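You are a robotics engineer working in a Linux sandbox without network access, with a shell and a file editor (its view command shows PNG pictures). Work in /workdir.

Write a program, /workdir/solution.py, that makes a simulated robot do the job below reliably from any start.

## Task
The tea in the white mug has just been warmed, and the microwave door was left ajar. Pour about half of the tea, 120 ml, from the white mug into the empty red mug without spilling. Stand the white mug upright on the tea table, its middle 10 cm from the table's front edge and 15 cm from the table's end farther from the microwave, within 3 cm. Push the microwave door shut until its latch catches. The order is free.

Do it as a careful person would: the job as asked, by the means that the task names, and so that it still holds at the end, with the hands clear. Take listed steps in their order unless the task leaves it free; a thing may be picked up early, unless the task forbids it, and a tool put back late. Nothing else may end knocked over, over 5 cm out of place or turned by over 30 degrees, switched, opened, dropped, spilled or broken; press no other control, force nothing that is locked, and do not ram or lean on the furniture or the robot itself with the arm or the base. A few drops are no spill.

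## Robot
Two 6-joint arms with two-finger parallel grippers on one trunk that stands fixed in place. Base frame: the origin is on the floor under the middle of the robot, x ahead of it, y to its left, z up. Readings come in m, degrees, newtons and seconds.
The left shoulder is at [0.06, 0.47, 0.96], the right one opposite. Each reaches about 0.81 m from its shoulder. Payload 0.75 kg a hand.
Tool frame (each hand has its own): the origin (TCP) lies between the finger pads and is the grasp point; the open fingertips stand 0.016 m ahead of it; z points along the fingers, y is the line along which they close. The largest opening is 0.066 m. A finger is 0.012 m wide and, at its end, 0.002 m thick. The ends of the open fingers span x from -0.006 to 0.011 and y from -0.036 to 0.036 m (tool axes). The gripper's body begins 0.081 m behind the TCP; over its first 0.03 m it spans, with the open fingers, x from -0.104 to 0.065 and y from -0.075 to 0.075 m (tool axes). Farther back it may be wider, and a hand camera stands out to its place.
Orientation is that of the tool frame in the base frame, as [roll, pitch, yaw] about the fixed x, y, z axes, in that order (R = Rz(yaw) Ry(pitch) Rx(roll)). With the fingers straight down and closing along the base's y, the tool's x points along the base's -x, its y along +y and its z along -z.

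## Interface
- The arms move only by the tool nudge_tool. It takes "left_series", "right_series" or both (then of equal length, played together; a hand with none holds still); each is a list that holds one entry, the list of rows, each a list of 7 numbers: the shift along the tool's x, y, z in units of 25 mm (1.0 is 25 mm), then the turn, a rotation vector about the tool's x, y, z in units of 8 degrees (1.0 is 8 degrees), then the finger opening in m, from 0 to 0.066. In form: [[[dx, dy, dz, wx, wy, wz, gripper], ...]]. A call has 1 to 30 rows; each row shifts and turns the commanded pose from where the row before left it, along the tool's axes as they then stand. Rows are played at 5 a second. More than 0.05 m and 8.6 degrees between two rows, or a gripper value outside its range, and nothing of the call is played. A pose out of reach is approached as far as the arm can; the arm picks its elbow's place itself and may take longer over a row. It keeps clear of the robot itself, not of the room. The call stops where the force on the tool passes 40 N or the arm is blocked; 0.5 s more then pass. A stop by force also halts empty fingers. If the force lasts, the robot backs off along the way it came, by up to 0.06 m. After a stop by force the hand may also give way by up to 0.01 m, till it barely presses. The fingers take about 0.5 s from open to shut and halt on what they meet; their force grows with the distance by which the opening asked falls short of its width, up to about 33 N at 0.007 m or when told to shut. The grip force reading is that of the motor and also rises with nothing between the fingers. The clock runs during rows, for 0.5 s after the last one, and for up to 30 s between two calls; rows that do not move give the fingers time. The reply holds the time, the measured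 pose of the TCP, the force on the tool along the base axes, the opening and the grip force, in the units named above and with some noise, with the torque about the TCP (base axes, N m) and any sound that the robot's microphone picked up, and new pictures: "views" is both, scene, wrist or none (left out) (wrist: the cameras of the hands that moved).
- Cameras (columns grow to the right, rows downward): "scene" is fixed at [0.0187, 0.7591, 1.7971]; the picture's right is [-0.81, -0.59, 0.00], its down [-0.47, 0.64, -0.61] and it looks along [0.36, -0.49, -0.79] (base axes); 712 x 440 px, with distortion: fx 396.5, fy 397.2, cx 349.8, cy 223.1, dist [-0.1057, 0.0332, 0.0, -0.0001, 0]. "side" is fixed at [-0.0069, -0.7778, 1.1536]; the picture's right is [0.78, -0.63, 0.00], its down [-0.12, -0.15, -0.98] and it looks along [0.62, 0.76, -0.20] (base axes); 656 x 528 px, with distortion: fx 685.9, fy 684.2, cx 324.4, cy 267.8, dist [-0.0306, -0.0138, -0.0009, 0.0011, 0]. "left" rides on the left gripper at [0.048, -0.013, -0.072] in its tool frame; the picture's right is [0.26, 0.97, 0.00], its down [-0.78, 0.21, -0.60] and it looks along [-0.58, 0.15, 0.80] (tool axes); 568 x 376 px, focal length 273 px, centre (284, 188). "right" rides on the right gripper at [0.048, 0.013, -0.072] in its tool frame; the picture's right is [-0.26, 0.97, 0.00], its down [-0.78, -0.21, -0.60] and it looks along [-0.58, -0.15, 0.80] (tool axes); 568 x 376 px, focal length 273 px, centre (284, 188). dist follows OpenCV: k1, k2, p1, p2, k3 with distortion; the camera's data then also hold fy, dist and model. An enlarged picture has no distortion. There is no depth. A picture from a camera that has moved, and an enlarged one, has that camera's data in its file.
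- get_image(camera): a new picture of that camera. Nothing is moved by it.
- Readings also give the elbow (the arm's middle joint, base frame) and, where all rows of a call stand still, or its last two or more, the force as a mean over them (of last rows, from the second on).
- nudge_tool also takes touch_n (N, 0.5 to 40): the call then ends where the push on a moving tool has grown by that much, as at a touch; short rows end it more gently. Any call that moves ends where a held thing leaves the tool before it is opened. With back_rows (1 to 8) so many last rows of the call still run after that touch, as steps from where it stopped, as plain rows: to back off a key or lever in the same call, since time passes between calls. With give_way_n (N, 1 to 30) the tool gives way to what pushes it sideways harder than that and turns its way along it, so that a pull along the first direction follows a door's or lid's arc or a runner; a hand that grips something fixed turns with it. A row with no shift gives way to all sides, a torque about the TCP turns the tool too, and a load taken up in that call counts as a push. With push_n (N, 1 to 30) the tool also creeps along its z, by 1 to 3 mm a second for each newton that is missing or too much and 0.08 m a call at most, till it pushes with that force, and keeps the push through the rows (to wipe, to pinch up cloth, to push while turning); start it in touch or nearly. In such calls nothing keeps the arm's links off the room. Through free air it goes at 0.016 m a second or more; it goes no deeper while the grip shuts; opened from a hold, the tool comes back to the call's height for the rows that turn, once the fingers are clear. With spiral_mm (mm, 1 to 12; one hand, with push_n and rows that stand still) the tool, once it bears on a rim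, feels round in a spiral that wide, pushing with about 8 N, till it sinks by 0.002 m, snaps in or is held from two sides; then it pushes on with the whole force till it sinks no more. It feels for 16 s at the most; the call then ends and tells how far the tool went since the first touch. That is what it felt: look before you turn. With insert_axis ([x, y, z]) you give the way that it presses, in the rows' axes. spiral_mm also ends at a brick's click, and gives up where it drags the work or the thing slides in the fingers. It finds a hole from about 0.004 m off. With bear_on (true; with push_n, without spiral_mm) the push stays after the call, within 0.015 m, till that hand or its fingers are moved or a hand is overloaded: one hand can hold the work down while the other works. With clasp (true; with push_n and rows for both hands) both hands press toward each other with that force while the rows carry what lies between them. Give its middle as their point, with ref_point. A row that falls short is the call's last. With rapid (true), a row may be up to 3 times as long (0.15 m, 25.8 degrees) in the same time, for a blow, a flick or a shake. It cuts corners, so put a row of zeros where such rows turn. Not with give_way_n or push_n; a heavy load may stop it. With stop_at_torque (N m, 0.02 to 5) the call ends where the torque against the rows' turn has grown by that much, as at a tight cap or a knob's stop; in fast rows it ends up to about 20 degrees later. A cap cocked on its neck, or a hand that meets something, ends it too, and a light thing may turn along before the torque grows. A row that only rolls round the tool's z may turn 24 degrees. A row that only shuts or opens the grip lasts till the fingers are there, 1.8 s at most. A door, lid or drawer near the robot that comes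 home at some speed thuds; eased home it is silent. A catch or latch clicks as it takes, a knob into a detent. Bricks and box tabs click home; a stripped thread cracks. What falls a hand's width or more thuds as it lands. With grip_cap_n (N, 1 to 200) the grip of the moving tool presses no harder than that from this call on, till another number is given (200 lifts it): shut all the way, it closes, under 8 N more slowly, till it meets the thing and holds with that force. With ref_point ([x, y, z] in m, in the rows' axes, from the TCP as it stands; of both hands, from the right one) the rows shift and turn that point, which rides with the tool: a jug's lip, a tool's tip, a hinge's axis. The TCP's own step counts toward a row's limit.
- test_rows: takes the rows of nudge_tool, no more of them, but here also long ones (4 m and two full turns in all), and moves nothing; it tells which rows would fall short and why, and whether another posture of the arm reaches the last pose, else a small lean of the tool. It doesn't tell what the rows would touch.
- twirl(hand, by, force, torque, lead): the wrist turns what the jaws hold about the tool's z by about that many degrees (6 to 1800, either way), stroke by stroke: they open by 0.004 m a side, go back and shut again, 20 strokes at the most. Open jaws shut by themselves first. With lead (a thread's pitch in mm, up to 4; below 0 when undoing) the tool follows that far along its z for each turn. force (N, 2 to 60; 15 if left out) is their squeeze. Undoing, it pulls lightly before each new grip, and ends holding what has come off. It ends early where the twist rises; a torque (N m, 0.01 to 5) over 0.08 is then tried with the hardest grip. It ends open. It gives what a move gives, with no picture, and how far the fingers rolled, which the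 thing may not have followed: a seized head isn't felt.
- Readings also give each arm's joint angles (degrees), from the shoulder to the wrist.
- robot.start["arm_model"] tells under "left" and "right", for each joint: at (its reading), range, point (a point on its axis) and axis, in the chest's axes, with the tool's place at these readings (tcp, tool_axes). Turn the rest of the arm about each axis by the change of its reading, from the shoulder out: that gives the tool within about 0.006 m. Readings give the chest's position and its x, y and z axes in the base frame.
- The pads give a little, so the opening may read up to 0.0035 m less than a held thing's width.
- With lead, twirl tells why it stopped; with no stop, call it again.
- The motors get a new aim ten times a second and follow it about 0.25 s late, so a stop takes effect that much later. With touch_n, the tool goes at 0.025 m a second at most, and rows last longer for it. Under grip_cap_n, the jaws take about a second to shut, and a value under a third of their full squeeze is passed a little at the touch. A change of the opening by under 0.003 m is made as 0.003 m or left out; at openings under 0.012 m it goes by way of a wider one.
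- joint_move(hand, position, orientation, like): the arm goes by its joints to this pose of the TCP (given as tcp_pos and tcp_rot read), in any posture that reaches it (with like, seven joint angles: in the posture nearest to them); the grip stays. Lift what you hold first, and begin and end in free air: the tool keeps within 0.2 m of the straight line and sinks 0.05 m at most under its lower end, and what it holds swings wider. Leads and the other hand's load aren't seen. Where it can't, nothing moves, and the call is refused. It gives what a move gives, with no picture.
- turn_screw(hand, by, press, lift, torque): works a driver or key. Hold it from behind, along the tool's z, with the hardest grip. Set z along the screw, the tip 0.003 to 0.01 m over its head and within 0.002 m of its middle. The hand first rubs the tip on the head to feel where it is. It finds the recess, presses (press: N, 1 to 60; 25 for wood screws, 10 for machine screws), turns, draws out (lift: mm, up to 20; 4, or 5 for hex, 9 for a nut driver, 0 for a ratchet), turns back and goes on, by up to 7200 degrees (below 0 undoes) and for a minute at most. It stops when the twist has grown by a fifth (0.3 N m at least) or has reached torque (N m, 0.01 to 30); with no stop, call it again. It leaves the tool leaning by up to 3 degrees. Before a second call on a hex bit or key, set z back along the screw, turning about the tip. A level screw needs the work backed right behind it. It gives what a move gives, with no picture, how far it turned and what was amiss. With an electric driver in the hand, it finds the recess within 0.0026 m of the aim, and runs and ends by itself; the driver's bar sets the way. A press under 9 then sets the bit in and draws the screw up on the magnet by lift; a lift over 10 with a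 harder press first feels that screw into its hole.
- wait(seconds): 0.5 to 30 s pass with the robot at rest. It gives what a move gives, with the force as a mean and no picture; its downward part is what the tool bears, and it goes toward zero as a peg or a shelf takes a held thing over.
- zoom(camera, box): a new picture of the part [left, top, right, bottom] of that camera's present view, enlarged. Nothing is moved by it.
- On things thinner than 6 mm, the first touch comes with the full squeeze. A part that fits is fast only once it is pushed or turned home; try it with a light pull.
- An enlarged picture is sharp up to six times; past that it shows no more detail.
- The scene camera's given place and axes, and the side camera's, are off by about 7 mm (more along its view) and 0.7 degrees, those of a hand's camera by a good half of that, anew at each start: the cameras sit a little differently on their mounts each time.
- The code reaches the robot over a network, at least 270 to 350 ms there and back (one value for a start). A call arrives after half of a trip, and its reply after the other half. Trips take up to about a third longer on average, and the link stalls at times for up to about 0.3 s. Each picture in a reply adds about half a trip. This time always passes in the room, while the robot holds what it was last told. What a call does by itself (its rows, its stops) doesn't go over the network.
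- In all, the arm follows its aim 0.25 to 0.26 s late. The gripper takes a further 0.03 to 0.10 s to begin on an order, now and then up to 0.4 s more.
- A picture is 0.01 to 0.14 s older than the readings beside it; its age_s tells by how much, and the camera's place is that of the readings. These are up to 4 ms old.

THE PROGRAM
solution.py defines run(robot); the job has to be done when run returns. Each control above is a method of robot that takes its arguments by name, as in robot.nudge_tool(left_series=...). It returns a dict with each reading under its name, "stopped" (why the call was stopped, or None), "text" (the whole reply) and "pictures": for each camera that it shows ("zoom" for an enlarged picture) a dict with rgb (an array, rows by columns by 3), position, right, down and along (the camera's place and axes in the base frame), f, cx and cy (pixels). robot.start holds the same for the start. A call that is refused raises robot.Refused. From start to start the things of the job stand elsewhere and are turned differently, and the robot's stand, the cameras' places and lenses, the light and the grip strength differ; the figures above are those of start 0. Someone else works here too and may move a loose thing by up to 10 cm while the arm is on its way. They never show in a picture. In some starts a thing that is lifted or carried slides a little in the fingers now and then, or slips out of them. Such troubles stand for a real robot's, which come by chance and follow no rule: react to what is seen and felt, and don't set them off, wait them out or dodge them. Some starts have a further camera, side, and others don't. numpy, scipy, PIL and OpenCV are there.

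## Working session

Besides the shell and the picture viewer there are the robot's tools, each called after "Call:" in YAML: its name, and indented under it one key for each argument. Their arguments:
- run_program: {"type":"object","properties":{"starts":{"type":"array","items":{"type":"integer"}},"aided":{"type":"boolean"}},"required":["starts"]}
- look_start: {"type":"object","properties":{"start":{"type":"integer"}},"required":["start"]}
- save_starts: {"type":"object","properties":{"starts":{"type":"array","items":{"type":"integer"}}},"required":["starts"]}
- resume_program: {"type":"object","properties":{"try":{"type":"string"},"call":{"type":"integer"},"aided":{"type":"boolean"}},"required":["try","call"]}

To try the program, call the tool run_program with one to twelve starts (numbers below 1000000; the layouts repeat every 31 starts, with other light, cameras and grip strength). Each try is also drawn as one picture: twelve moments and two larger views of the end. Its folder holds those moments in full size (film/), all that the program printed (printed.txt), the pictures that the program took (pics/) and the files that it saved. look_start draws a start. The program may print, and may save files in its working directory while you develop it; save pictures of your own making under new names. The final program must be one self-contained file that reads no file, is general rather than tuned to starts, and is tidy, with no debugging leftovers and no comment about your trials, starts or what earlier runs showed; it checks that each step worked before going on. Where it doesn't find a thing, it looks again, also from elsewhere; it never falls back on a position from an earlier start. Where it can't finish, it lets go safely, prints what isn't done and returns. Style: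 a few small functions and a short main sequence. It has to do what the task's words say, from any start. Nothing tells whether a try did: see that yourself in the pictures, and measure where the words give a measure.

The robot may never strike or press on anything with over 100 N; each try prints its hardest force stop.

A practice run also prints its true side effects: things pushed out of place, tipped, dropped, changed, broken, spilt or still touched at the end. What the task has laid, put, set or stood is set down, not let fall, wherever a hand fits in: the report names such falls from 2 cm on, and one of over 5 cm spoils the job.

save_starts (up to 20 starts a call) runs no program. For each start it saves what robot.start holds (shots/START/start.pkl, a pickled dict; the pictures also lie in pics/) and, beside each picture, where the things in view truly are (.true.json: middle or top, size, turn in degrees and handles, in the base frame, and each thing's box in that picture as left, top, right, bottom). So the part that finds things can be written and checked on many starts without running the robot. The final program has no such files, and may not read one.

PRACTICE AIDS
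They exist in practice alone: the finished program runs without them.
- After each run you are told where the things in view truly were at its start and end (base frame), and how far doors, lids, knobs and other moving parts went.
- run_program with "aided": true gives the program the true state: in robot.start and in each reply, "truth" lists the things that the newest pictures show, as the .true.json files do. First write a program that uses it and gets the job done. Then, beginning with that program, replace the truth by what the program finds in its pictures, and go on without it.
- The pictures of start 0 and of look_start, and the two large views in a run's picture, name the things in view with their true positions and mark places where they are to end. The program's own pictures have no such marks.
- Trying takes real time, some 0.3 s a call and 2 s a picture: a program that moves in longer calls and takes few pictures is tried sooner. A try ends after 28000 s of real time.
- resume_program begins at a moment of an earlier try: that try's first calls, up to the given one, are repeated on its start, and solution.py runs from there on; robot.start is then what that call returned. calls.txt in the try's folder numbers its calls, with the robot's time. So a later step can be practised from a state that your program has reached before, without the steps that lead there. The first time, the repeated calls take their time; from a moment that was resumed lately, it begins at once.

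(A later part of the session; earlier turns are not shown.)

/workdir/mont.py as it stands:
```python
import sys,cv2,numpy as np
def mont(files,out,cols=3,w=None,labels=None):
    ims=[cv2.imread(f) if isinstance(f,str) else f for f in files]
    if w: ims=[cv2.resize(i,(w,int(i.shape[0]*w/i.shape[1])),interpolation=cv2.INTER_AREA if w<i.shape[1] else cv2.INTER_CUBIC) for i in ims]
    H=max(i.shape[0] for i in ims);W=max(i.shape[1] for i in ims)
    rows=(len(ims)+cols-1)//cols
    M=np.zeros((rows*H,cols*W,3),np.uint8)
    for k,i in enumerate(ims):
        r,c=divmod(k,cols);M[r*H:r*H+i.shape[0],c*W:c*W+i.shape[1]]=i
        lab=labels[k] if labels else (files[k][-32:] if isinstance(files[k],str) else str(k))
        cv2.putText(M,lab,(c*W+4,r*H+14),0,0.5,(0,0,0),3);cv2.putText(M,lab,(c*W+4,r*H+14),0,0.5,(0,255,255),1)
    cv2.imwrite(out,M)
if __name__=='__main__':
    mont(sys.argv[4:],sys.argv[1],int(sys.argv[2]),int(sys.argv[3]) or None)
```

View /workdir/v/m.jpg

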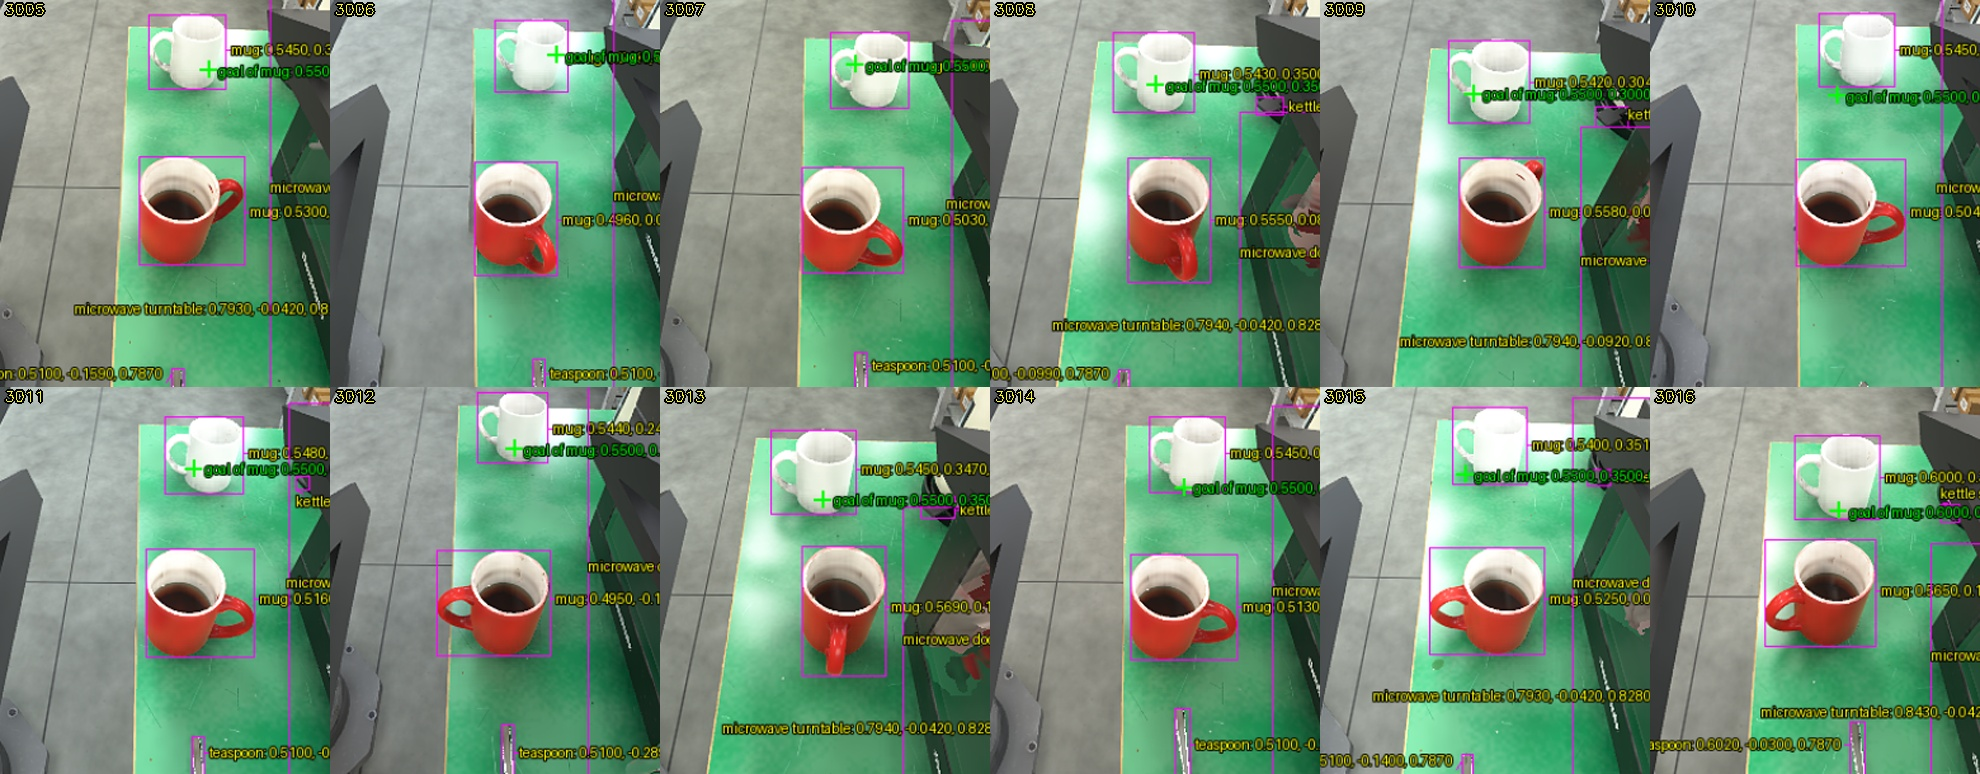

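Call:
run_program:
  starts: [4009,4010,4011,4012,4013,4014,4015,4017,4019,4024,4026,4027]
  aided: false

```text
start 4009: the program ran to its end; ended at 167 s after 91 calls; force stops 0; side effects: none; picture: runs/053_start4009/film.png
truly, at the start (base frame, m): mug middle [0.557, 0.288, 0.827], turned 180.0 degrees; mug middle [0.534, 0.119, 0.827], turned 59.0 degrees; tea table top [0.56, 0.0, 0.78], turned 90.0 degrees; microwave door middle [0.602, -0.079, 0.916], turned to 20.0 degrees (shut 0.0, open 100.0); teaspoon middle [0.51, -0.109, 0.787], turned -90.0 degrees; microwave power dial middle [0.63, -0.303, 0.967], turned to 180.0 degrees (shut 0.0, open 180.0)
truly, at the end (base frame, m): mug middle [0.541, 0.297, 0.827], turned 171.0 degrees; mug middle [0.534, 0.119, 0.827], turned 59.0 degrees; tea table top [0.56, 0.0, 0.78], turned 90.0 degrees; microwave door middle [0.658, -0.084, 0.916], turned to -0.0 degrees (shut 0.0, open 100.0); mug middle [0.8, -0.082, 1.087], turned 90.0 degrees; microwave power dial middle [0.63, -0.303, 0.967], turned to 180.0 degrees (shut 0.0, open 180.0); teaspoon middle [0.51, -0.109, 0.787], turned -90.0 degrees; microwave timer dial middle [0.63, -0.303, 0.874], turned to 0.0 degrees (shut 0.0, open 300.0); microwave turntable middle [0.793, -0.092, 0.828], turned to 0.0 degrees (shut 0.0, open 90.0); kettle switch middle [0.713, 0.243, 0.818], turned to 0.0 degrees (shut 0.0, open 14.0); kettle lid middle [0.811, 0.295, 0.995], turned to -0.0 degrees (shut 0.0, open 82.0)
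truly, parts that move: microwave door turns from 0 (shut) to 100 (open) degrees: 20 at the start, -0 to 20 on the way, -0 at the end; microwave power dial turns from 0 (shut) to 180 (open) degrees: 180 at the start, 180 to 180 on the way, 180 at the end; kettle lid turns from 0 (shut) to 82 (open) degrees: -0 at the start, -0 to -0 on the way, -0 at the end; kettle switch turns from 0 (shut) to 14 (open) degrees: 0 at the start, 0 to 0 on the way, 0 at the end; microwave timer dial turns from 0 (shut) to 300 (open) degrees: 0 at the start, 0 to 0 on the way, 0 at the end; microwave turntable turns from 0 (shut) to 90 (open) degrees: 0 at the start, 0 to 0 on the way, 0 at the end

start 4010: the program ran to its end; ended at 179 s after 90 calls; force stops 0; side effects: none; picture: runs/053_start4010/film.png
truly, at the start (base frame, m): mug middle [0.595, 0.126, 0.827], turned 180.0 degrees; mug middle [0.581, 0.004, 0.827], turned -110.0 degrees; tea table top [0.61, 0.05, 0.78], turned 90.0 degrees; microwave door middle [0.652, -0.029, 0.916], turned to 20.0 degrees (shut 0.0, open 100.0); teaspoon middle [0.56, -0.166, 0.787], turned -90.0 degrees
truly, at the end (base frame, m): mug middle [0.595, 0.342, 0.827], turned -179.0 degrees; mug middle [0.581, 0.004, 0.827], turned -110.0 degrees; tea table top [0.61, 0.05, 0.78], turned 90.0 degrees; microwave door middle [0.708, -0.034, 0.916], turned to -0.0 degrees (shut 0.0, open 100.0); microwave power dial middle [0.68, -0.253, 0.967], turned to 180.0 degrees (shut 0.0, open 180.0); microwave timer dial middle [0.68, -0.253, 0.874], turned to 0.0 degrees (shut 0.0, open 300.0); mug middle [0.85, -0.032, 1.087], turned 90.0 degrees; teaspoon middle [0.56, -0.166, 0.787], turned -90.0 degrees;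 sponge middle [0.661, -0.324, 0.796]; microwave turntable middle [0.843, -0.042, 0.828], turned to 0.0 degrees (shut 0.0, open 90.0); kettle switch middle [0.763, 0.293, 0.818], turned to 0.0 degrees (shut 0.0, open 14.0)
truly, parts that move: microwave door turns from 0 (shut) to 100 (open) degrees: 20 at the start, 0 to 20 on the way, -0 at the end; kettle switch turns from 0 (shut) to 14 (open) degrees: 0 at the start, 0 to 0 on the way, 0 at the end; kettle lid turns from 0 (shut) to 82 (open) degrees: -0 at the start, -0 to -0 on the way, -0 at the end; microwave power dial turns from 0 (shut) to 180 (open) degrees: 180 at the start, 180 to 180 on the way, 180 at the end; microwave timer dial turns from 0 (shut) to 300 (open) degrees: 0 at the start, 0 to 0 on the way, 0 at the end; microwave turntable turns from 0 (shut) to 90 (open) degrees: 0 at the start, 0 to 0 on the way, 0 at the end

start 4011: the program ran to its end; ended at 170 s after 83 calls; force stops 0; side effects: none; picture: runs/053_start4011/film.png
truly, at the start (base frame, m): mug middle [0.587, 0.265, 0.827], turned -180.0 degrees; mug middle [0.593, 0.126, 0.827], turned 103.0 degrees; tea table top [0.61, 0.05, 0.78], turned 90.0 degrees; microwave door middle [0.652, -0.029, 0.916], turned to 20.0 degrees (shut 0.0, open 100.0); teaspoon middle [0.56, -0.155, 0.787], turned -90.0 degrees
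truly, at the end (base frame, m): mug middle [0.595, 0.35, 0.827], turned -179.0 degrees; mug middle [0.593, 0.126, 0.827], turned 103.0 degrees; tea table top [0.61, 0.05, 0.78], turned 90.0 degrees; microwave door middle [0.708, -0.034, 0.916], turned to -0.0 degrees (shut 0.0, open 100.0); microwave power dial middle [0.681, -0.253, 0.967], turned to 180.0 degrees (shut 0.0, open 180.0); mug middle [0.85, -0.032, 1.087], turned 90.0 degrees; microwave timer dial middle [0.681, -0.253, 0.874], turned to 0.0 degrees (shut 0.0, open 300.0); teaspoon middle [0.56, -0.155, 0.787], turned -90.0 degrees; microwave turntable middle [0.844, -0.042, 0.828], turned to 0.0 degrees (shut 0.0, open 90.0); kettle switch middle [0.763, 0.293, 0.818], turned to 0.0 degrees (shut 0.0, open 14.0); sponge middle [0.661, -0.324, 0.796]
truly, parts that move: microwave door turns from 0 (shut) to 100 (open) degrees: 20 at the start, -0 to 20 on the way, -0 at the end; kettle switch turns from 0 (shut) to 14 (open) degrees: 0 at the start, 0 to 0 on the way, 0 at the end; kettle lid turns from 0 (shut) to 82 (open) degrees: -0 at the start, -0 to -0 on the way, -0 at the end; microwave power dial turns from 0 (shut) to 180 (open) degrees: 180 at the start, 180 to 180 on the way, 180 at the end; microwave timer dial turns from 0 (shut) to 300 (open) degrees: 0 at the start, 0 to 0 on the way, 0 at the end; microwave turntable turns from 0 (shut) to 90 (open) degrees: 0 at the start, 0 to 0 on the way, 0 at the end

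start 4012: the program ran to its end; ended at 163 s after 93 calls; force stops 0; side effects: none; picture: runs/053_start4012/film.png
truly, at the start (base frame, m): mug middle [0.54, 0.207, 0.827], turned 180.0 degrees; mug middle [0.523, 0.068, 0.827], turned -7.0 degrees; tea table top [0.56, 0.0, 0.78], turned 90.0 degrees; microwave door middle [0.602, -0.079, 0.916], turned to 20.0 degrees (shut 0.0, open 100.0); teaspoon middle [0.51, -0.144, 0.787], turned -90.0 degrees; microwave power dial middle [0.63, -0.303, 0.967], turned to 180.0 degrees (shut 0.0, open 180.0); microwave timer dial middle [0.63, -0.303, 0.874], turned to 0.0 degrees (shut 0.0, open 300.0)
truly, at the end (base frame, m): mug middle [0.542, 0.294, 0.827], turned -177.0 degrees; mug middle [0.523, 0.068, 0.827], turned -6.0 degrees; tea table top [0.56, 0.0, 0.78], turned 90.0 degrees; microwave door middle [0.658, -0.084, 0.916], turned to -0.0 degrees (shut 0.0, open 100.0); microwave power dial middle [0.63, -0.303, 0.967], turned to 180.0 degrees (shut 0.0, open 180.0); mug middle [0.8, -0.082, 1.087], turned 90.0 degrees; teaspoon middle [0.51, -0.144, 0.787], turned -90.0 degrees; microwave timer dial middle [0.63, -0.303, 0.874], turned to 0.0 degrees (shut 0.0, open 300.0); kettle switch middle [0.713, 0.243, 0.818], turned to 0.0 degrees (shut 0.0, open 14.0); microwave turntable middle [0.793, -0.092, 0.828], turned to 0.0 degrees (shut 0.0, open 90.0)
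truly, parts that move: microwave door turns from 0 (shut) to 100 (open) degrees: 20 at the start, -0 to 20 on the way, -0 at the end; microwave power dial turns from 0 (shut) to 180 (open) degrees: 180 at the start, 180 to 180 on the way, 180 at the end; microwave timer dial turns from 0 (shut) to 300 (open) degrees: 0 at the start, 0 to 0 on the way, 0 at the end; kettle lid turns from 0 (shut) to 82 (open) degrees: -0 at the start, -0 to -0 on the way, -0 at the end; kettle switch turns from 0 (shut) to 14 (open) degrees: 0 at the start, 0 to 0 on the way, 0 at the end; microwave turntable turns from 0 (shut) to 90 (open) degrees: 0 at the start, 0 to 0 on the way, 0 at the end

start 4013: the program ran to its end; ended at 172 s after 88 calls; force stops 0; side effects: none; picture: runs/053_start4013/film.png
truly, at the start (base frame, m): mug middle [0.511, 0.217, 0.827], turned 180.0 degrees; mug middle [0.57, 0.065, 0.827], turned 25.0 degrees; tea table top [0.56, 0.0, 0.78], turned 90.0 degrees; microwave door middle [0.602, -0.079, 0.916], turned to 20.0 degrees (shut 0.0, open 100.0); teaspoon middle [0.51, -0.119, 0.787], turned -90.0 degrees; microwave power dial middle [0.63, -0.303, 0.967], turned to 180.0 degrees (shut 0.0, open 180.0)
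truly, at the end (base frame, m): mug middle [0.544, 0.298, 0.827], turned 176.0 degrees; mug middle [0.57, 0.065, 0.827], turned 25.0 degrees; tea table top [0.56, 0.0, 0.78], turned 90.0 degrees; microwave door middle [0.658, -0.084, 0.916], turned to -0.0 degrees (shut 0.0, open 100.0); microwave power dial middle [0.63, -0.303, 0.967], turned to 180.0 degrees (shut 0.0, open 180.0); mug middle [0.8, -0.082, 1.087], turned 90.0 degrees; teaspoon middle [0.51, -0.119, 0.787], turned -90.0 degrees; microwave timer dial middle [0.63, -0.303, 0.874], turned to 0.0 degrees (shut 0.0, open 300.0); microwave turntable middle [0.793, -0.092, 0.828], turned to 0.0 degrees (shut 0.0, open 90.0); kettle switch middle [0.713, 0.243, 0.818], turned to 0.0 degrees (shut 0.0, open 14.0); sponge middle [0.611, -0.374, 0.796]
truly, parts that move: microwave door turns from 0 (shut) to 100 (open) degrees: 20 at the start, -0 to 20 on the way, -0 at the end; microwave power dial turns from 0 (shut) to 180 (open) degrees: 180 at the start, 180 to 180 on the way, 180 at the end; kettle lid turns from 0 (shut) to 82 (open) degrees: -0 at the start, -0 to -0 on the way, -0 at the end; kettle switch turns from 0 (shut) to 14 (open) degrees: 0 at the start, 0 to 0 on the way, 0 at the end; microwave timer dial turns from 0 (shut) to 300 (open) degrees: 0 at the start, 0 to 0 on the way, 0 at the end; microwave turntable turns from 0 (shut) to 90 (open) degrees: 0 at the start, 0 to 0 on the way, 0 at the end

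start 4014: the program ran to its end; ended at 162 s after 92 calls; force stops 0; side effects: none; picture: runs/053_start4014/film.png
truly, at the start (base frame, m): mug middle [0.531, 0.229, 0.827], turned 180.0 degrees; mug middle [0.52, 0.104, 0.827], turned 28.0 degrees; tea table top [0.56, 0.0, 0.78], turned 90.0 degrees; microwave door middle [0.602, -0.079, 0.916], turned to 20.0 degrees (shut 0.0, open 100.0); teaspoon middle [0.51, -0.115, 0.787], turned -90.0 degrees; microwave power dial middle [0.63, -0.303, 0.967], turned to 180.0 degrees (shut 0.0, open 180.0)
truly, at the end (base frame, m): mug middle [0.547, 0.296, 0.827], turned 177.0 degrees; mug middle [0.52, 0.104, 0.827], turned 28.0 degrees; tea table top [0.56, 0.0, 0.78], turned 90.0 degrees; microwave door middle [0.658, -0.084, 0.916], turned to -0.0 degrees (shut 0.0, open 100.0); microwave power dial middle [0.63, -0.303, 0.967], turned to 180.0 degrees (shut 0.0, open 180.0); teaspoon middle [0.51, -0.115, 0.787], turned -90.0 degrees; mug middle [0.8, -0.082, 1.087], turned 90.0 degrees; microwave timer dial middle [0.63, -0.303, 0.874], turned to 0.0 degrees (shut 0.0, open 300.0); kettle switch middle [0.713, 0.243, 0.818], turned to 0.0 degrees (shut 0.0, open 14.0); microwave turntable middle [0.793, -0.092, 0.828], turned to 0.0 degrees (shut 0.0, open 90.0); kettle lid middle [0.811, 0.295, 0.995], turned to -0.0 degrees (shut 0.0, open 82.0)
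truly, parts that move: microwave door turns from 0 (shut) to 100 (open) degrees: 20 at the start, 0 to 20 on the way, -0 at the end; microwave power dial turns from 0 (shut) to 180 (open) degrees: 180 at the start, 180 to 180 on the way, 180 at the end; kettle lid turns from 0 (shut) to 82 (open) degrees: -0 at the start, -0 to -0 on the way, -0 at the end; kettle switch turns from 0 (shut) to 14 (open) degrees: 0 at the start, 0 to 0 on the way, 0 at the end; microwave timer dial turns from 0 (shut) to 300 (open) degrees: 0 at the start, 0 to 0 on the way, 0 at the end; microwave turntable turns from 0 (shut) to 90 (open) degrees: 0 at the start, 0 to 0 on the way, 0 at the end

start 4015: the program ran to its end; ended at 151 s after 79 calls; force stops 0; side effects: none; picture: runs/053_start4015/film.png
truly, at the start (base frame, m): mug middle [0.51, 0.275, 0.827], turned 180.0 degrees; mug middle [0.515, 0.143, 0.827], turned 93.0 degrees; tea table top [0.56, 0.05, 0.78], turned 90.0 degrees; microwave door middle [0.602, -0.029, 0.916], turned to 20.0 degrees (shut 0.0, open 100.0); microwave power dial middle [0.63, -0.253, 0.967], turned to 180.0 degrees (shut 0.0, open 180.0); teaspoon middle [0.51, -0.163, 0.787], turned -90.0 degrees
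truly, at the end (base frame, m): mug middle [0.545, 0.35, 0.827], turned 177.0 degrees; mug middle [0.515, 0.143, 0.827], turned 93.0 degrees; tea table top [0.56, 0.05, 0.78], turned 90.0 degrees; microwave door middle [0.658, -0.034, 0.916], turned to -0.0 degrees (shut 0.0, open 100.0); microwave power dial middle [0.63, -0.253, 0.967], turned to 180.0 degrees (shut 0.0, open 180.0); mug middle [0.8, -0.032, 1.087], turned 90.0 degrees; microwave timer dial middle [0.63, -0.253, 0.874], turned to 0.0 degrees (shut 0.0, open 300.0); teaspoon middle [0.51, -0.163, 0.787], turned -90.0 degrees; microwave turntable middle [0.793, -0.042, 0.828], turned to 0.0 degrees (shut 0.0, open 90.0); kettle switch middle [0.713, 0.293, 0.818], turned to 0.0 degrees (shut 0.0, open 14.0)
truly, parts that move: microwave door turns from 0 (shut) to 100 (open) degrees: 20 at the start, -0 to 20 on the way, -0 at the end; microwave power dial turns from 0 (shut) to 180 (open) degrees: 180 at the start, 180 to 180 on the way, 180 at the end; kettle lid turns from 0 (shut) to 82 (open) degrees: -0 at the start, -0 to -0 on the way, -0 at the end; kettle switch turns from 0 (shut) to 14 (open) degrees: 0 at the start, 0 to 0 on the way, 0 at the end; microwave timer dial turns from 0 (shut) to 300 (open) degrees: 0 at the start, 0 to 0 on the way, 0 at the end; microwave turntable turns from 0 (shut) to 90 (open) degrees: 0 at the start, 0 to 0 on the way, 0 at the end

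start 4017: the program ran to its end; ended at 146 s after 74 calls; force stops 0; side effects: none; picture: runs/053_start4017/film.png
truly, at the start (base frame, m): mug middle [0.531, 0.285, 0.827], turned -180.0 degrees; mug middle [0.591, 0.124, 0.827], turned 43.0 degrees; tea table top [0.56, 0.0, 0.78], turned 90.0 degrees; microwave door middle [0.602, -0.079, 0.916], turned to 20.0 degrees (shut 0.0, open 100.0); teaspoon middle [0.542, -0.08, 0.787], turned -90.0 degrees; microwave power dial middle [0.631, -0.303, 0.967], turned to 180.0 degrees (shut 0.0, open 180.0)
truly, at the end (base frame, m): mug middle [0.542, 0.296, 0.827], turned 176.0 degrees; mug middle [0.591, 0.124, 0.827], turned 43.0 degrees; tea table top [0.56, 0.0, 0.78], turned 90.0 degrees; microwave door middle [0.658, -0.084, 0.916], turned to -0.0 degrees (shut 0.0, open 100.0); mug middle [0.8, -0.082, 1.087], turned 90.0 degrees; microwave power dial middle [0.631, -0.303, 0.967], turned to 180.0 degrees (shut 0.0, open 180.0); teaspoon middle [0.542, -0.08, 0.787], turned -90.0 degrees; microwave timer dial middle [0.631, -0.303, 0.874], turned to 0.0 degrees (shut 0.0, open 300.0); microwave turntable middle [0.794, -0.092, 0.828], turned to 0.0 degrees (shut 0.0, open 90.0); kettle switch middle [0.713, 0.243, 0.818], turned to 0.0 degrees (shut 0.0, open 14.0); kettle lid middle [0.81, 0.295, 0.995], turned to -0.0 degrees (shut 0.0, open 82.0)
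truly, parts that move: microwave door turns from 0 (shut) to 100 (open) degrees: 20 at the start, -0 to 20 on the way, -0 at the end; microwave power dial turns from 0 (shut) to 180 (open) degrees: 180 at the start, 180 to 180 on the way, 180 at the end; kettle lid turns from 0 (shut) to 82 (open) degrees: -0 at the start, -0 to -0 on the way, -0 at the end; kettle switch turns from 0 (shut) to 14 (open) degrees: 0 at the start, 0 to 0 on the way, 0 at the end; microwave timer dial turns from 0 (shut) to 300 (open) degrees: 0 at the start, 0 to 0 on the way, 0 at the end; microwave turntable turns from 0 (shut) to 90 (open) degrees: 0 at the start, 0 to 0 on the way, 0 at the end

start 4019: the program ran to its end; ended at 178 s after 88 calls; force stops 0; side effects: none; picture: runs/053_start4019/film.png
truly, at the start (base frame, m): mug middle [0.526, 0.019, 0.827], turned 180.0 degrees; mug middle [0.511, -0.107, 0.827], turned -139.0 degrees; microwave door middle [0.602, -0.129, 0.916], turned to 20.0 degrees (shut 0.0, open 100.0); microwave power dial middle [0.63, -0.353, 0.967], turned to 180.0 degrees (shut 0.0, open 180.0); teaspoon middle [0.51, -0.273, 0.787], turned -90.0 degrees
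truly, at the end (base frame, m): mug middle [0.548, 0.239, 0.827], turned 180.0 degrees; mug middle [0.511, -0.107, 0.827], turned -139.0 degrees; tea table top [0.56, -0.05, 0.78], turned 90.0 degrees; microwave door middle [0.658, -0.134, 0.916], turned to -0.0 degrees (shut 0.0, open 100.0); microwave power dial middle [0.63, -0.353, 0.967], turned to 180.0 degrees (shut 0.0, open 180.0); microwave timer dial middle [0.63, -0.353, 0.874], turned to 0.0 degrees (shut 0.0, open 300.0); mug middle [0.8, -0.132, 1.087], turned 90.0 degrees; teaspoon middle [0.51, -0.273, 0.787], turned -90.0 degrees; sponge middle [0.611, -0.424, 0.796]; kettle switch middle [0.713, 0.193, 0.818], turned to 0.0 degrees (shut 0.0, open 14.0); microwave turntable middle [0.793, -0.142, 0.828], turned to 0.0 degrees (shut 0.0, open 90.0)
truly, parts that move: microwave door turns from 0 (shut) to 100 (open) degrees: 20 at the start, -0 to 20 on the way, -0 at the end; microwave power dial turns from 0 (shut) to 180 (open) degrees: 180 at the start, 180 to 180 on the way, 180 at the end; kettle lid turns from 0 (shut) to 82 (open) degrees: -0 at the start, -0 to -0 on the way, -0 at the end; kettle switch turns from 0 (shut) to 14 (open) degrees: 0 at the start, 0 to 0 on the way, 0 at the end; microwave timer dial turns from 0 (shut) to 300 (open) degrees: 0 at the start, 0 to 0 on the way, 0 at the end; microwave turntable turns from 0 (shut) to 90 (open) degrees: 0 at the start, 0 to 0 on the way, 0 at the end

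start 4024: the program ran to its end; ended at 179 s after 92 calls; force stops 0; side effects: none; picture: runs/053_start4024/film.png
truly, at the start (base frame, m): mug middle [0.6, 0.262, 0.827], turned 180.0 degrees; mug middle [0.617, 0.067, 0.827], turned -101.0 degrees; tea table top [0.61, 0.05, 0.78], turned 90.0 degrees; microwave door middle [0.652, -0.029, 0.916], turned to 20.0 degrees (shut 0.0, open 100.0); teaspoon middle [0.56, -0.137, 0.787], turned -90.0 degrees; microwave power dial middle [0.68, -0.253, 0.967], turned to 180.0 degrees (shut 0.0, open 180.0)
truly, at the end (base frame, m): mug middle [0.592, 0.352, 0.827], turned -177.0 degrees; mug middle [0.617, 0.067, 0.827], turned -100.0 degrees; tea table top [0.61, 0.05, 0.78], turned 90.0 degrees; microwave door middle [0.708, -0.034, 0.916], turned to -0.0 degrees (shut 0.0, open 100.0); microwave power dial middle [0.68, -0.253, 0.967], turned to 180.0 degrees (shut 0.0, open 180.0); mug middle [0.85, -0.032, 1.087], turned 90.0 degrees; microwave timer dial middle [0.68, -0.253, 0.874], turned to 0.0 degrees (shut 0.0, open 300.0); teaspoon middle [0.56, -0.137, 0.787], turned -90.0 degrees; microwave turntable middle [0.843, -0.042, 0.828], turned to 0.0 degrees (shut 0.0, open 90.0); kettle switch middle [0.763, 0.293, 0.818], turned to 0.0 degrees (shut 0.0, open 14.0); sponge middle [0.661, -0.324, 0.796]; kettle lid middle [0.861, 0.345, 0.995], turned to -0.0 degrees (shut 0.0, open 82.0)
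truly, parts that move: microwave door turns from 0 (shut) to 100 (open) degrees: 20 at the start, -0 to 20 on the way, -0 at the end; microwave power dial turns from 0 (shut) to 180 (open) degrees: 180 at the start, 180 to 180 on the way, 180 at the end; kettle switch turns from 0 (shut) to 14 (open) degrees: 0 at the start, 0 to 0 on the way, 0 at the end; kettle lid turns from 0 (shut) to 82 (open) degrees: -0 at the start, -0 to -0 on the way, -0 at the end; microwave timer dial turns from 0 (shut) to 300 (open) degrees: 0 at the start, 0 to 0 on the way, 0 at the end; microwave turntable turns from 0 (shut) to 90 (open) degrees: 0 at the start, 0 to 0 on the way, 0 at the end

start 4026: the program ran to its end; ended at 160 s after 91 calls; force stops 0; side effects: none; picture: runs/053_start4026/film.png
truly, at the start (base frame, m): mug middle [0.546, 0.204, 0.827], turned 180.0 degrees; mug middle [0.502, 0.11, 0.827], turned 180.0 degrees; tea table top [0.56, 0.05, 0.78], turned 90.0 degrees; microwave door middle [0.602, -0.029, 0.916], turned to 20.0 degrees (shut 0.0, open 100.0); teaspoon middle [0.51, -0.07, 0.787], turned -90.0 degrees; microwave power dial middle [0.63, -0.253, 0.967], turned to 180.0 degrees (shut 0.0, open 180.0); microwave timer dial middle [0.63, -0.253, 0.874], turned to 0.0 degrees (shut 0.0, open 300.0)
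truly, at the end (base frame, m): mug middle [0.539, 0.348, 0.827], turned 175.0 degrees; mug middle [0.502, 0.11, 0.827], turned 180.0 degrees; tea table top [0.56, 0.05, 0.78], turned 90.0 degrees; microwave door middle [0.658, -0.034, 0.916], turned to -0.0 degrees (shut 0.0, open 100.0); microwave power dial middle [0.63, -0.253, 0.967], turned to 180.0 degrees (shut 0.0, open 180.0); mug middle [0.8, -0.032, 1.087], turned 90.0 degrees; teaspoon middle [0.51, -0.07, 0.787], turned -90.0 degrees; microwave timer dial middle [0.63, -0.253, 0.874], turned to 0.0 degrees (shut 0.0, open 300.0); microwave turntable middle [0.793, -0.042, 0.828], turned to 0.0 degrees (shut 0.0, open 90.0); kettle switch middle [0.713, 0.293, 0.818], turned to 0.0 degrees (shut 0.0, open 14.0)
truly, parts that move: microwave door turns from 0 (shut) to 100 (open) degrees: 20 at the start, -0 to 20 on the way, -0 at the end; microwave power dial turns from 0 (shut) to 180 (open) degrees: 180 at the start, 180 to 180 on the way, 180 at the end; microwave timer dial turns from 0 (shut) to 300 (open) degrees: 0 at the start, 0 to 0 on the way, 0 at the end; kettle lid turns from 0 (shut) to 82 (open) degrees: -0 at the start, -0 to -0 on the way, -0 at the end; kettle switch turns from 0 (shut) to 14 (open) degrees: 0 at the start, 0 to 0 on the way, 0 at the end; microwave turntable turns from 0 (shut) to 90 (open) degrees: 0 at the start, 0 to 0 on the way, 0 at the end

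start 4027: the program ran to its end; ended at 172 s after 86 calls; force stops 0; side effects: none; picture: runs/053_start4027/film.png
truly, at the start (base frame, m): mug middle [0.507, 0.215, 0.827], turned -180.0 degrees; mug middle [0.534, -0.041, 0.827], turned -102.0 degrees; tea table top [0.56, 0.0, 0.78], turned 90.0 degrees; microwave door middle [0.602, -0.079, 0.916], turned to 20.0 degrees (shut 0.0, open 100.0); teaspoon middle [0.51, -0.219, 0.787], turned -90.0 degrees; microwave power dial middle [0.631, -0.303, 0.967], turned to 180.0 degrees (shut 0.0, open 180.0)
truly, at the end (base frame, m): mug middle [0.54, 0.301, 0.827], turned 165.0 degrees; mug middle [0.534, -0.041, 0.827], turned -102.0 degrees; tea table top [0.56, 0.0, 0.78], turned 90.0 degrees; microwave door middle [0.658, -0.084, 0.916], turned to -0.0 degrees (shut 0.0, open 100.0); microwave power dial middle [0.631, -0.303, 0.967], turned to 180.0 degrees (shut 0.0, open 180.0); microwave timer dial middle [0.631, -0.303, 0.874], turned to 0.0 degrees (shut 0.0, open 300.0); mug middle [0.8, -0.082, 1.087], turned 90.0 degrees; teaspoon middle [0.51, -0.219, 0.787], turned -90.0 degrees; sponge middle [0.611, -0.374, 0.796]; microwave turntable middle [0.794, -0.092, 0.828], turned to 0.0 degrees (shut 0.0, open 90.0); kettle switch middle [0.713, 0.243, 0.818], turned to 0.0 degrees (shut 0.0, open 14.0); kettle lid middle [0.81, 0.295, 0.995], turned to -0.0 degrees (shut 0.0, open 82.0)
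truly, parts that move: microwave door turns from 0 (shut) to 100 (open) degrees: 20 at the start, -0 to 20 on the way, -0 at the end; microwave power dial turns from 0 (shut) to 180 (open) degrees: 180 at the start, 180 to 180 on the way, 180 at the end; kettle lid turns from 0 (shut) to 82 (open) degrees: -0 at the start, -0 to -0 on the way, -0 at the end; kettle switch turns from 0 (shut) to 14 (open) degrees: 0 at the start, 0 to 0 on the way, 0 at the end; microwave timer dial turns from 0 (shut) to 300 (open) degrees: 0 at the start, 0 to 0 on the way, 0 at the end; microwave turntable turns from 0 (shut) to 90 (open) degrees: 0 at the start, 0 to 0 on the way, 0 at the end
```

```bash
cd /workdir && grep -H . runs/053*/printed.txt; python lev.py 053 | tr '\n' ' '; python - <<'E'
import numpy as np,glob,cv2
from mont import mont
ims=[];l=[]
for d in sorted(glob.glob('runs/053*')):
    im=cv2.imread(d+'/film.png')[600:,640:]; ims.append(im[95:400,200:460]); l.append(d[-4:])
mont(ims,'v/m.jpg',6,330,l)
E
cmp solution.py final_v2.py && echo same
```

```text
053_start4009 [('090', 120)] 053_start4010 [('089', 118)] 053_start4011 [('082', 122)] 053_start4012 [('089', 122)] 053_start4013 [('085', 118)] 053_start4014 [('091', 118)] 053_start4015 [('074', 121)] 053_start4017 [('071', 115)] 053_start4019 [('088', 109)] 053_start4024 [('091', 121)] 053_start4026 [('088', 125)] 053_start4027 [('085', 115)] same
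```

View /workdir/v/m.jpg

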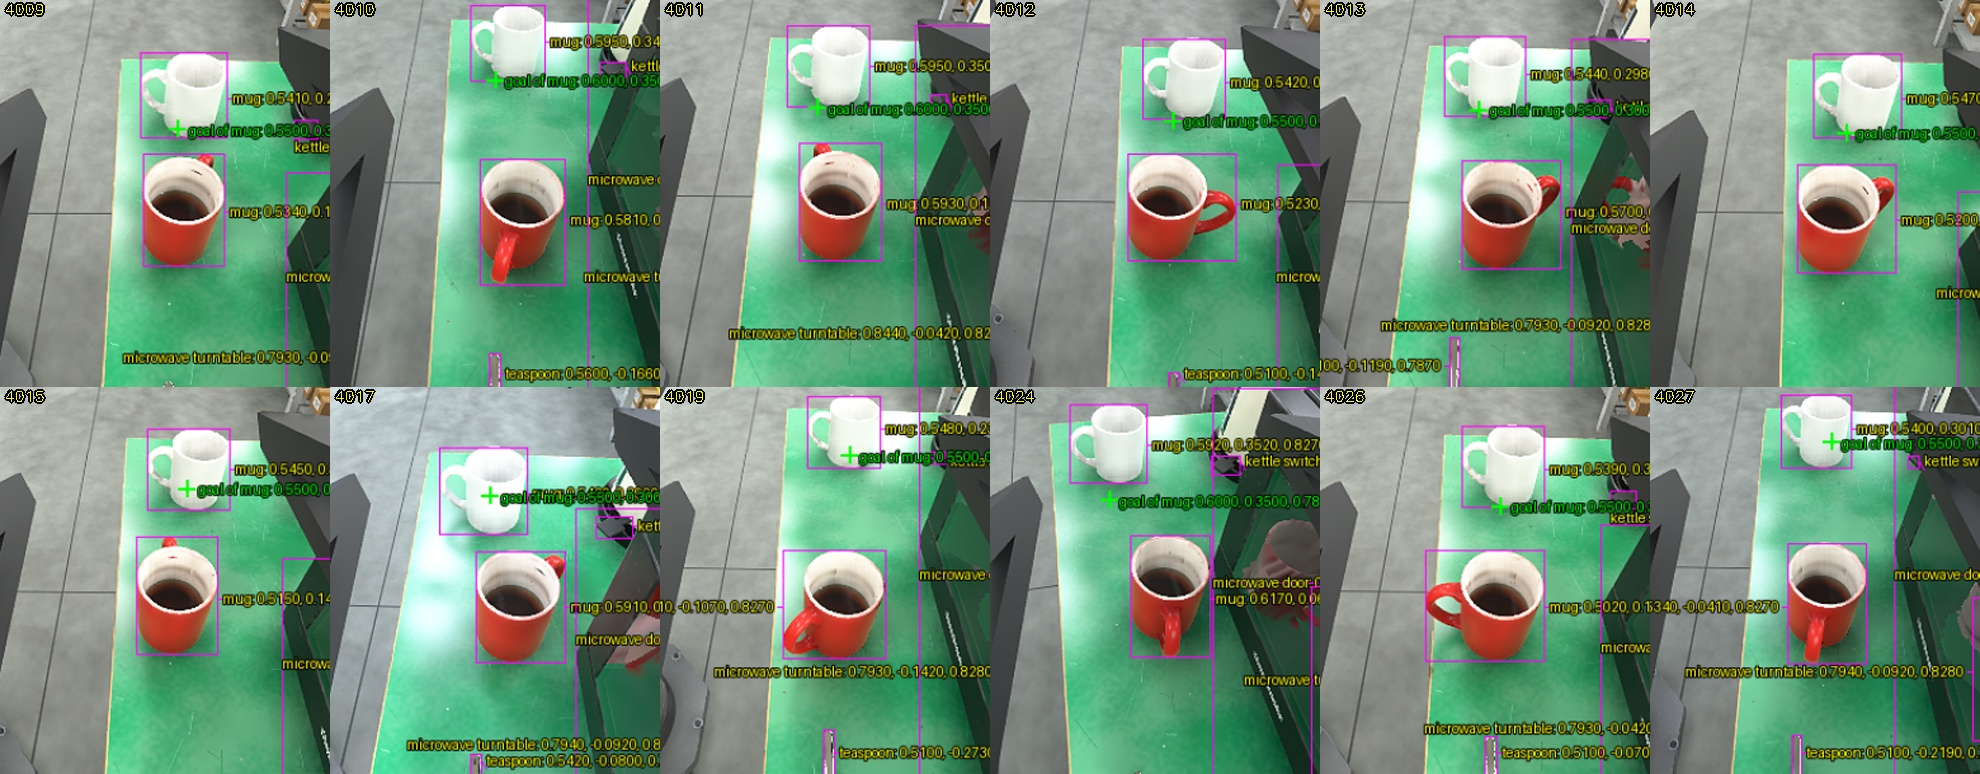

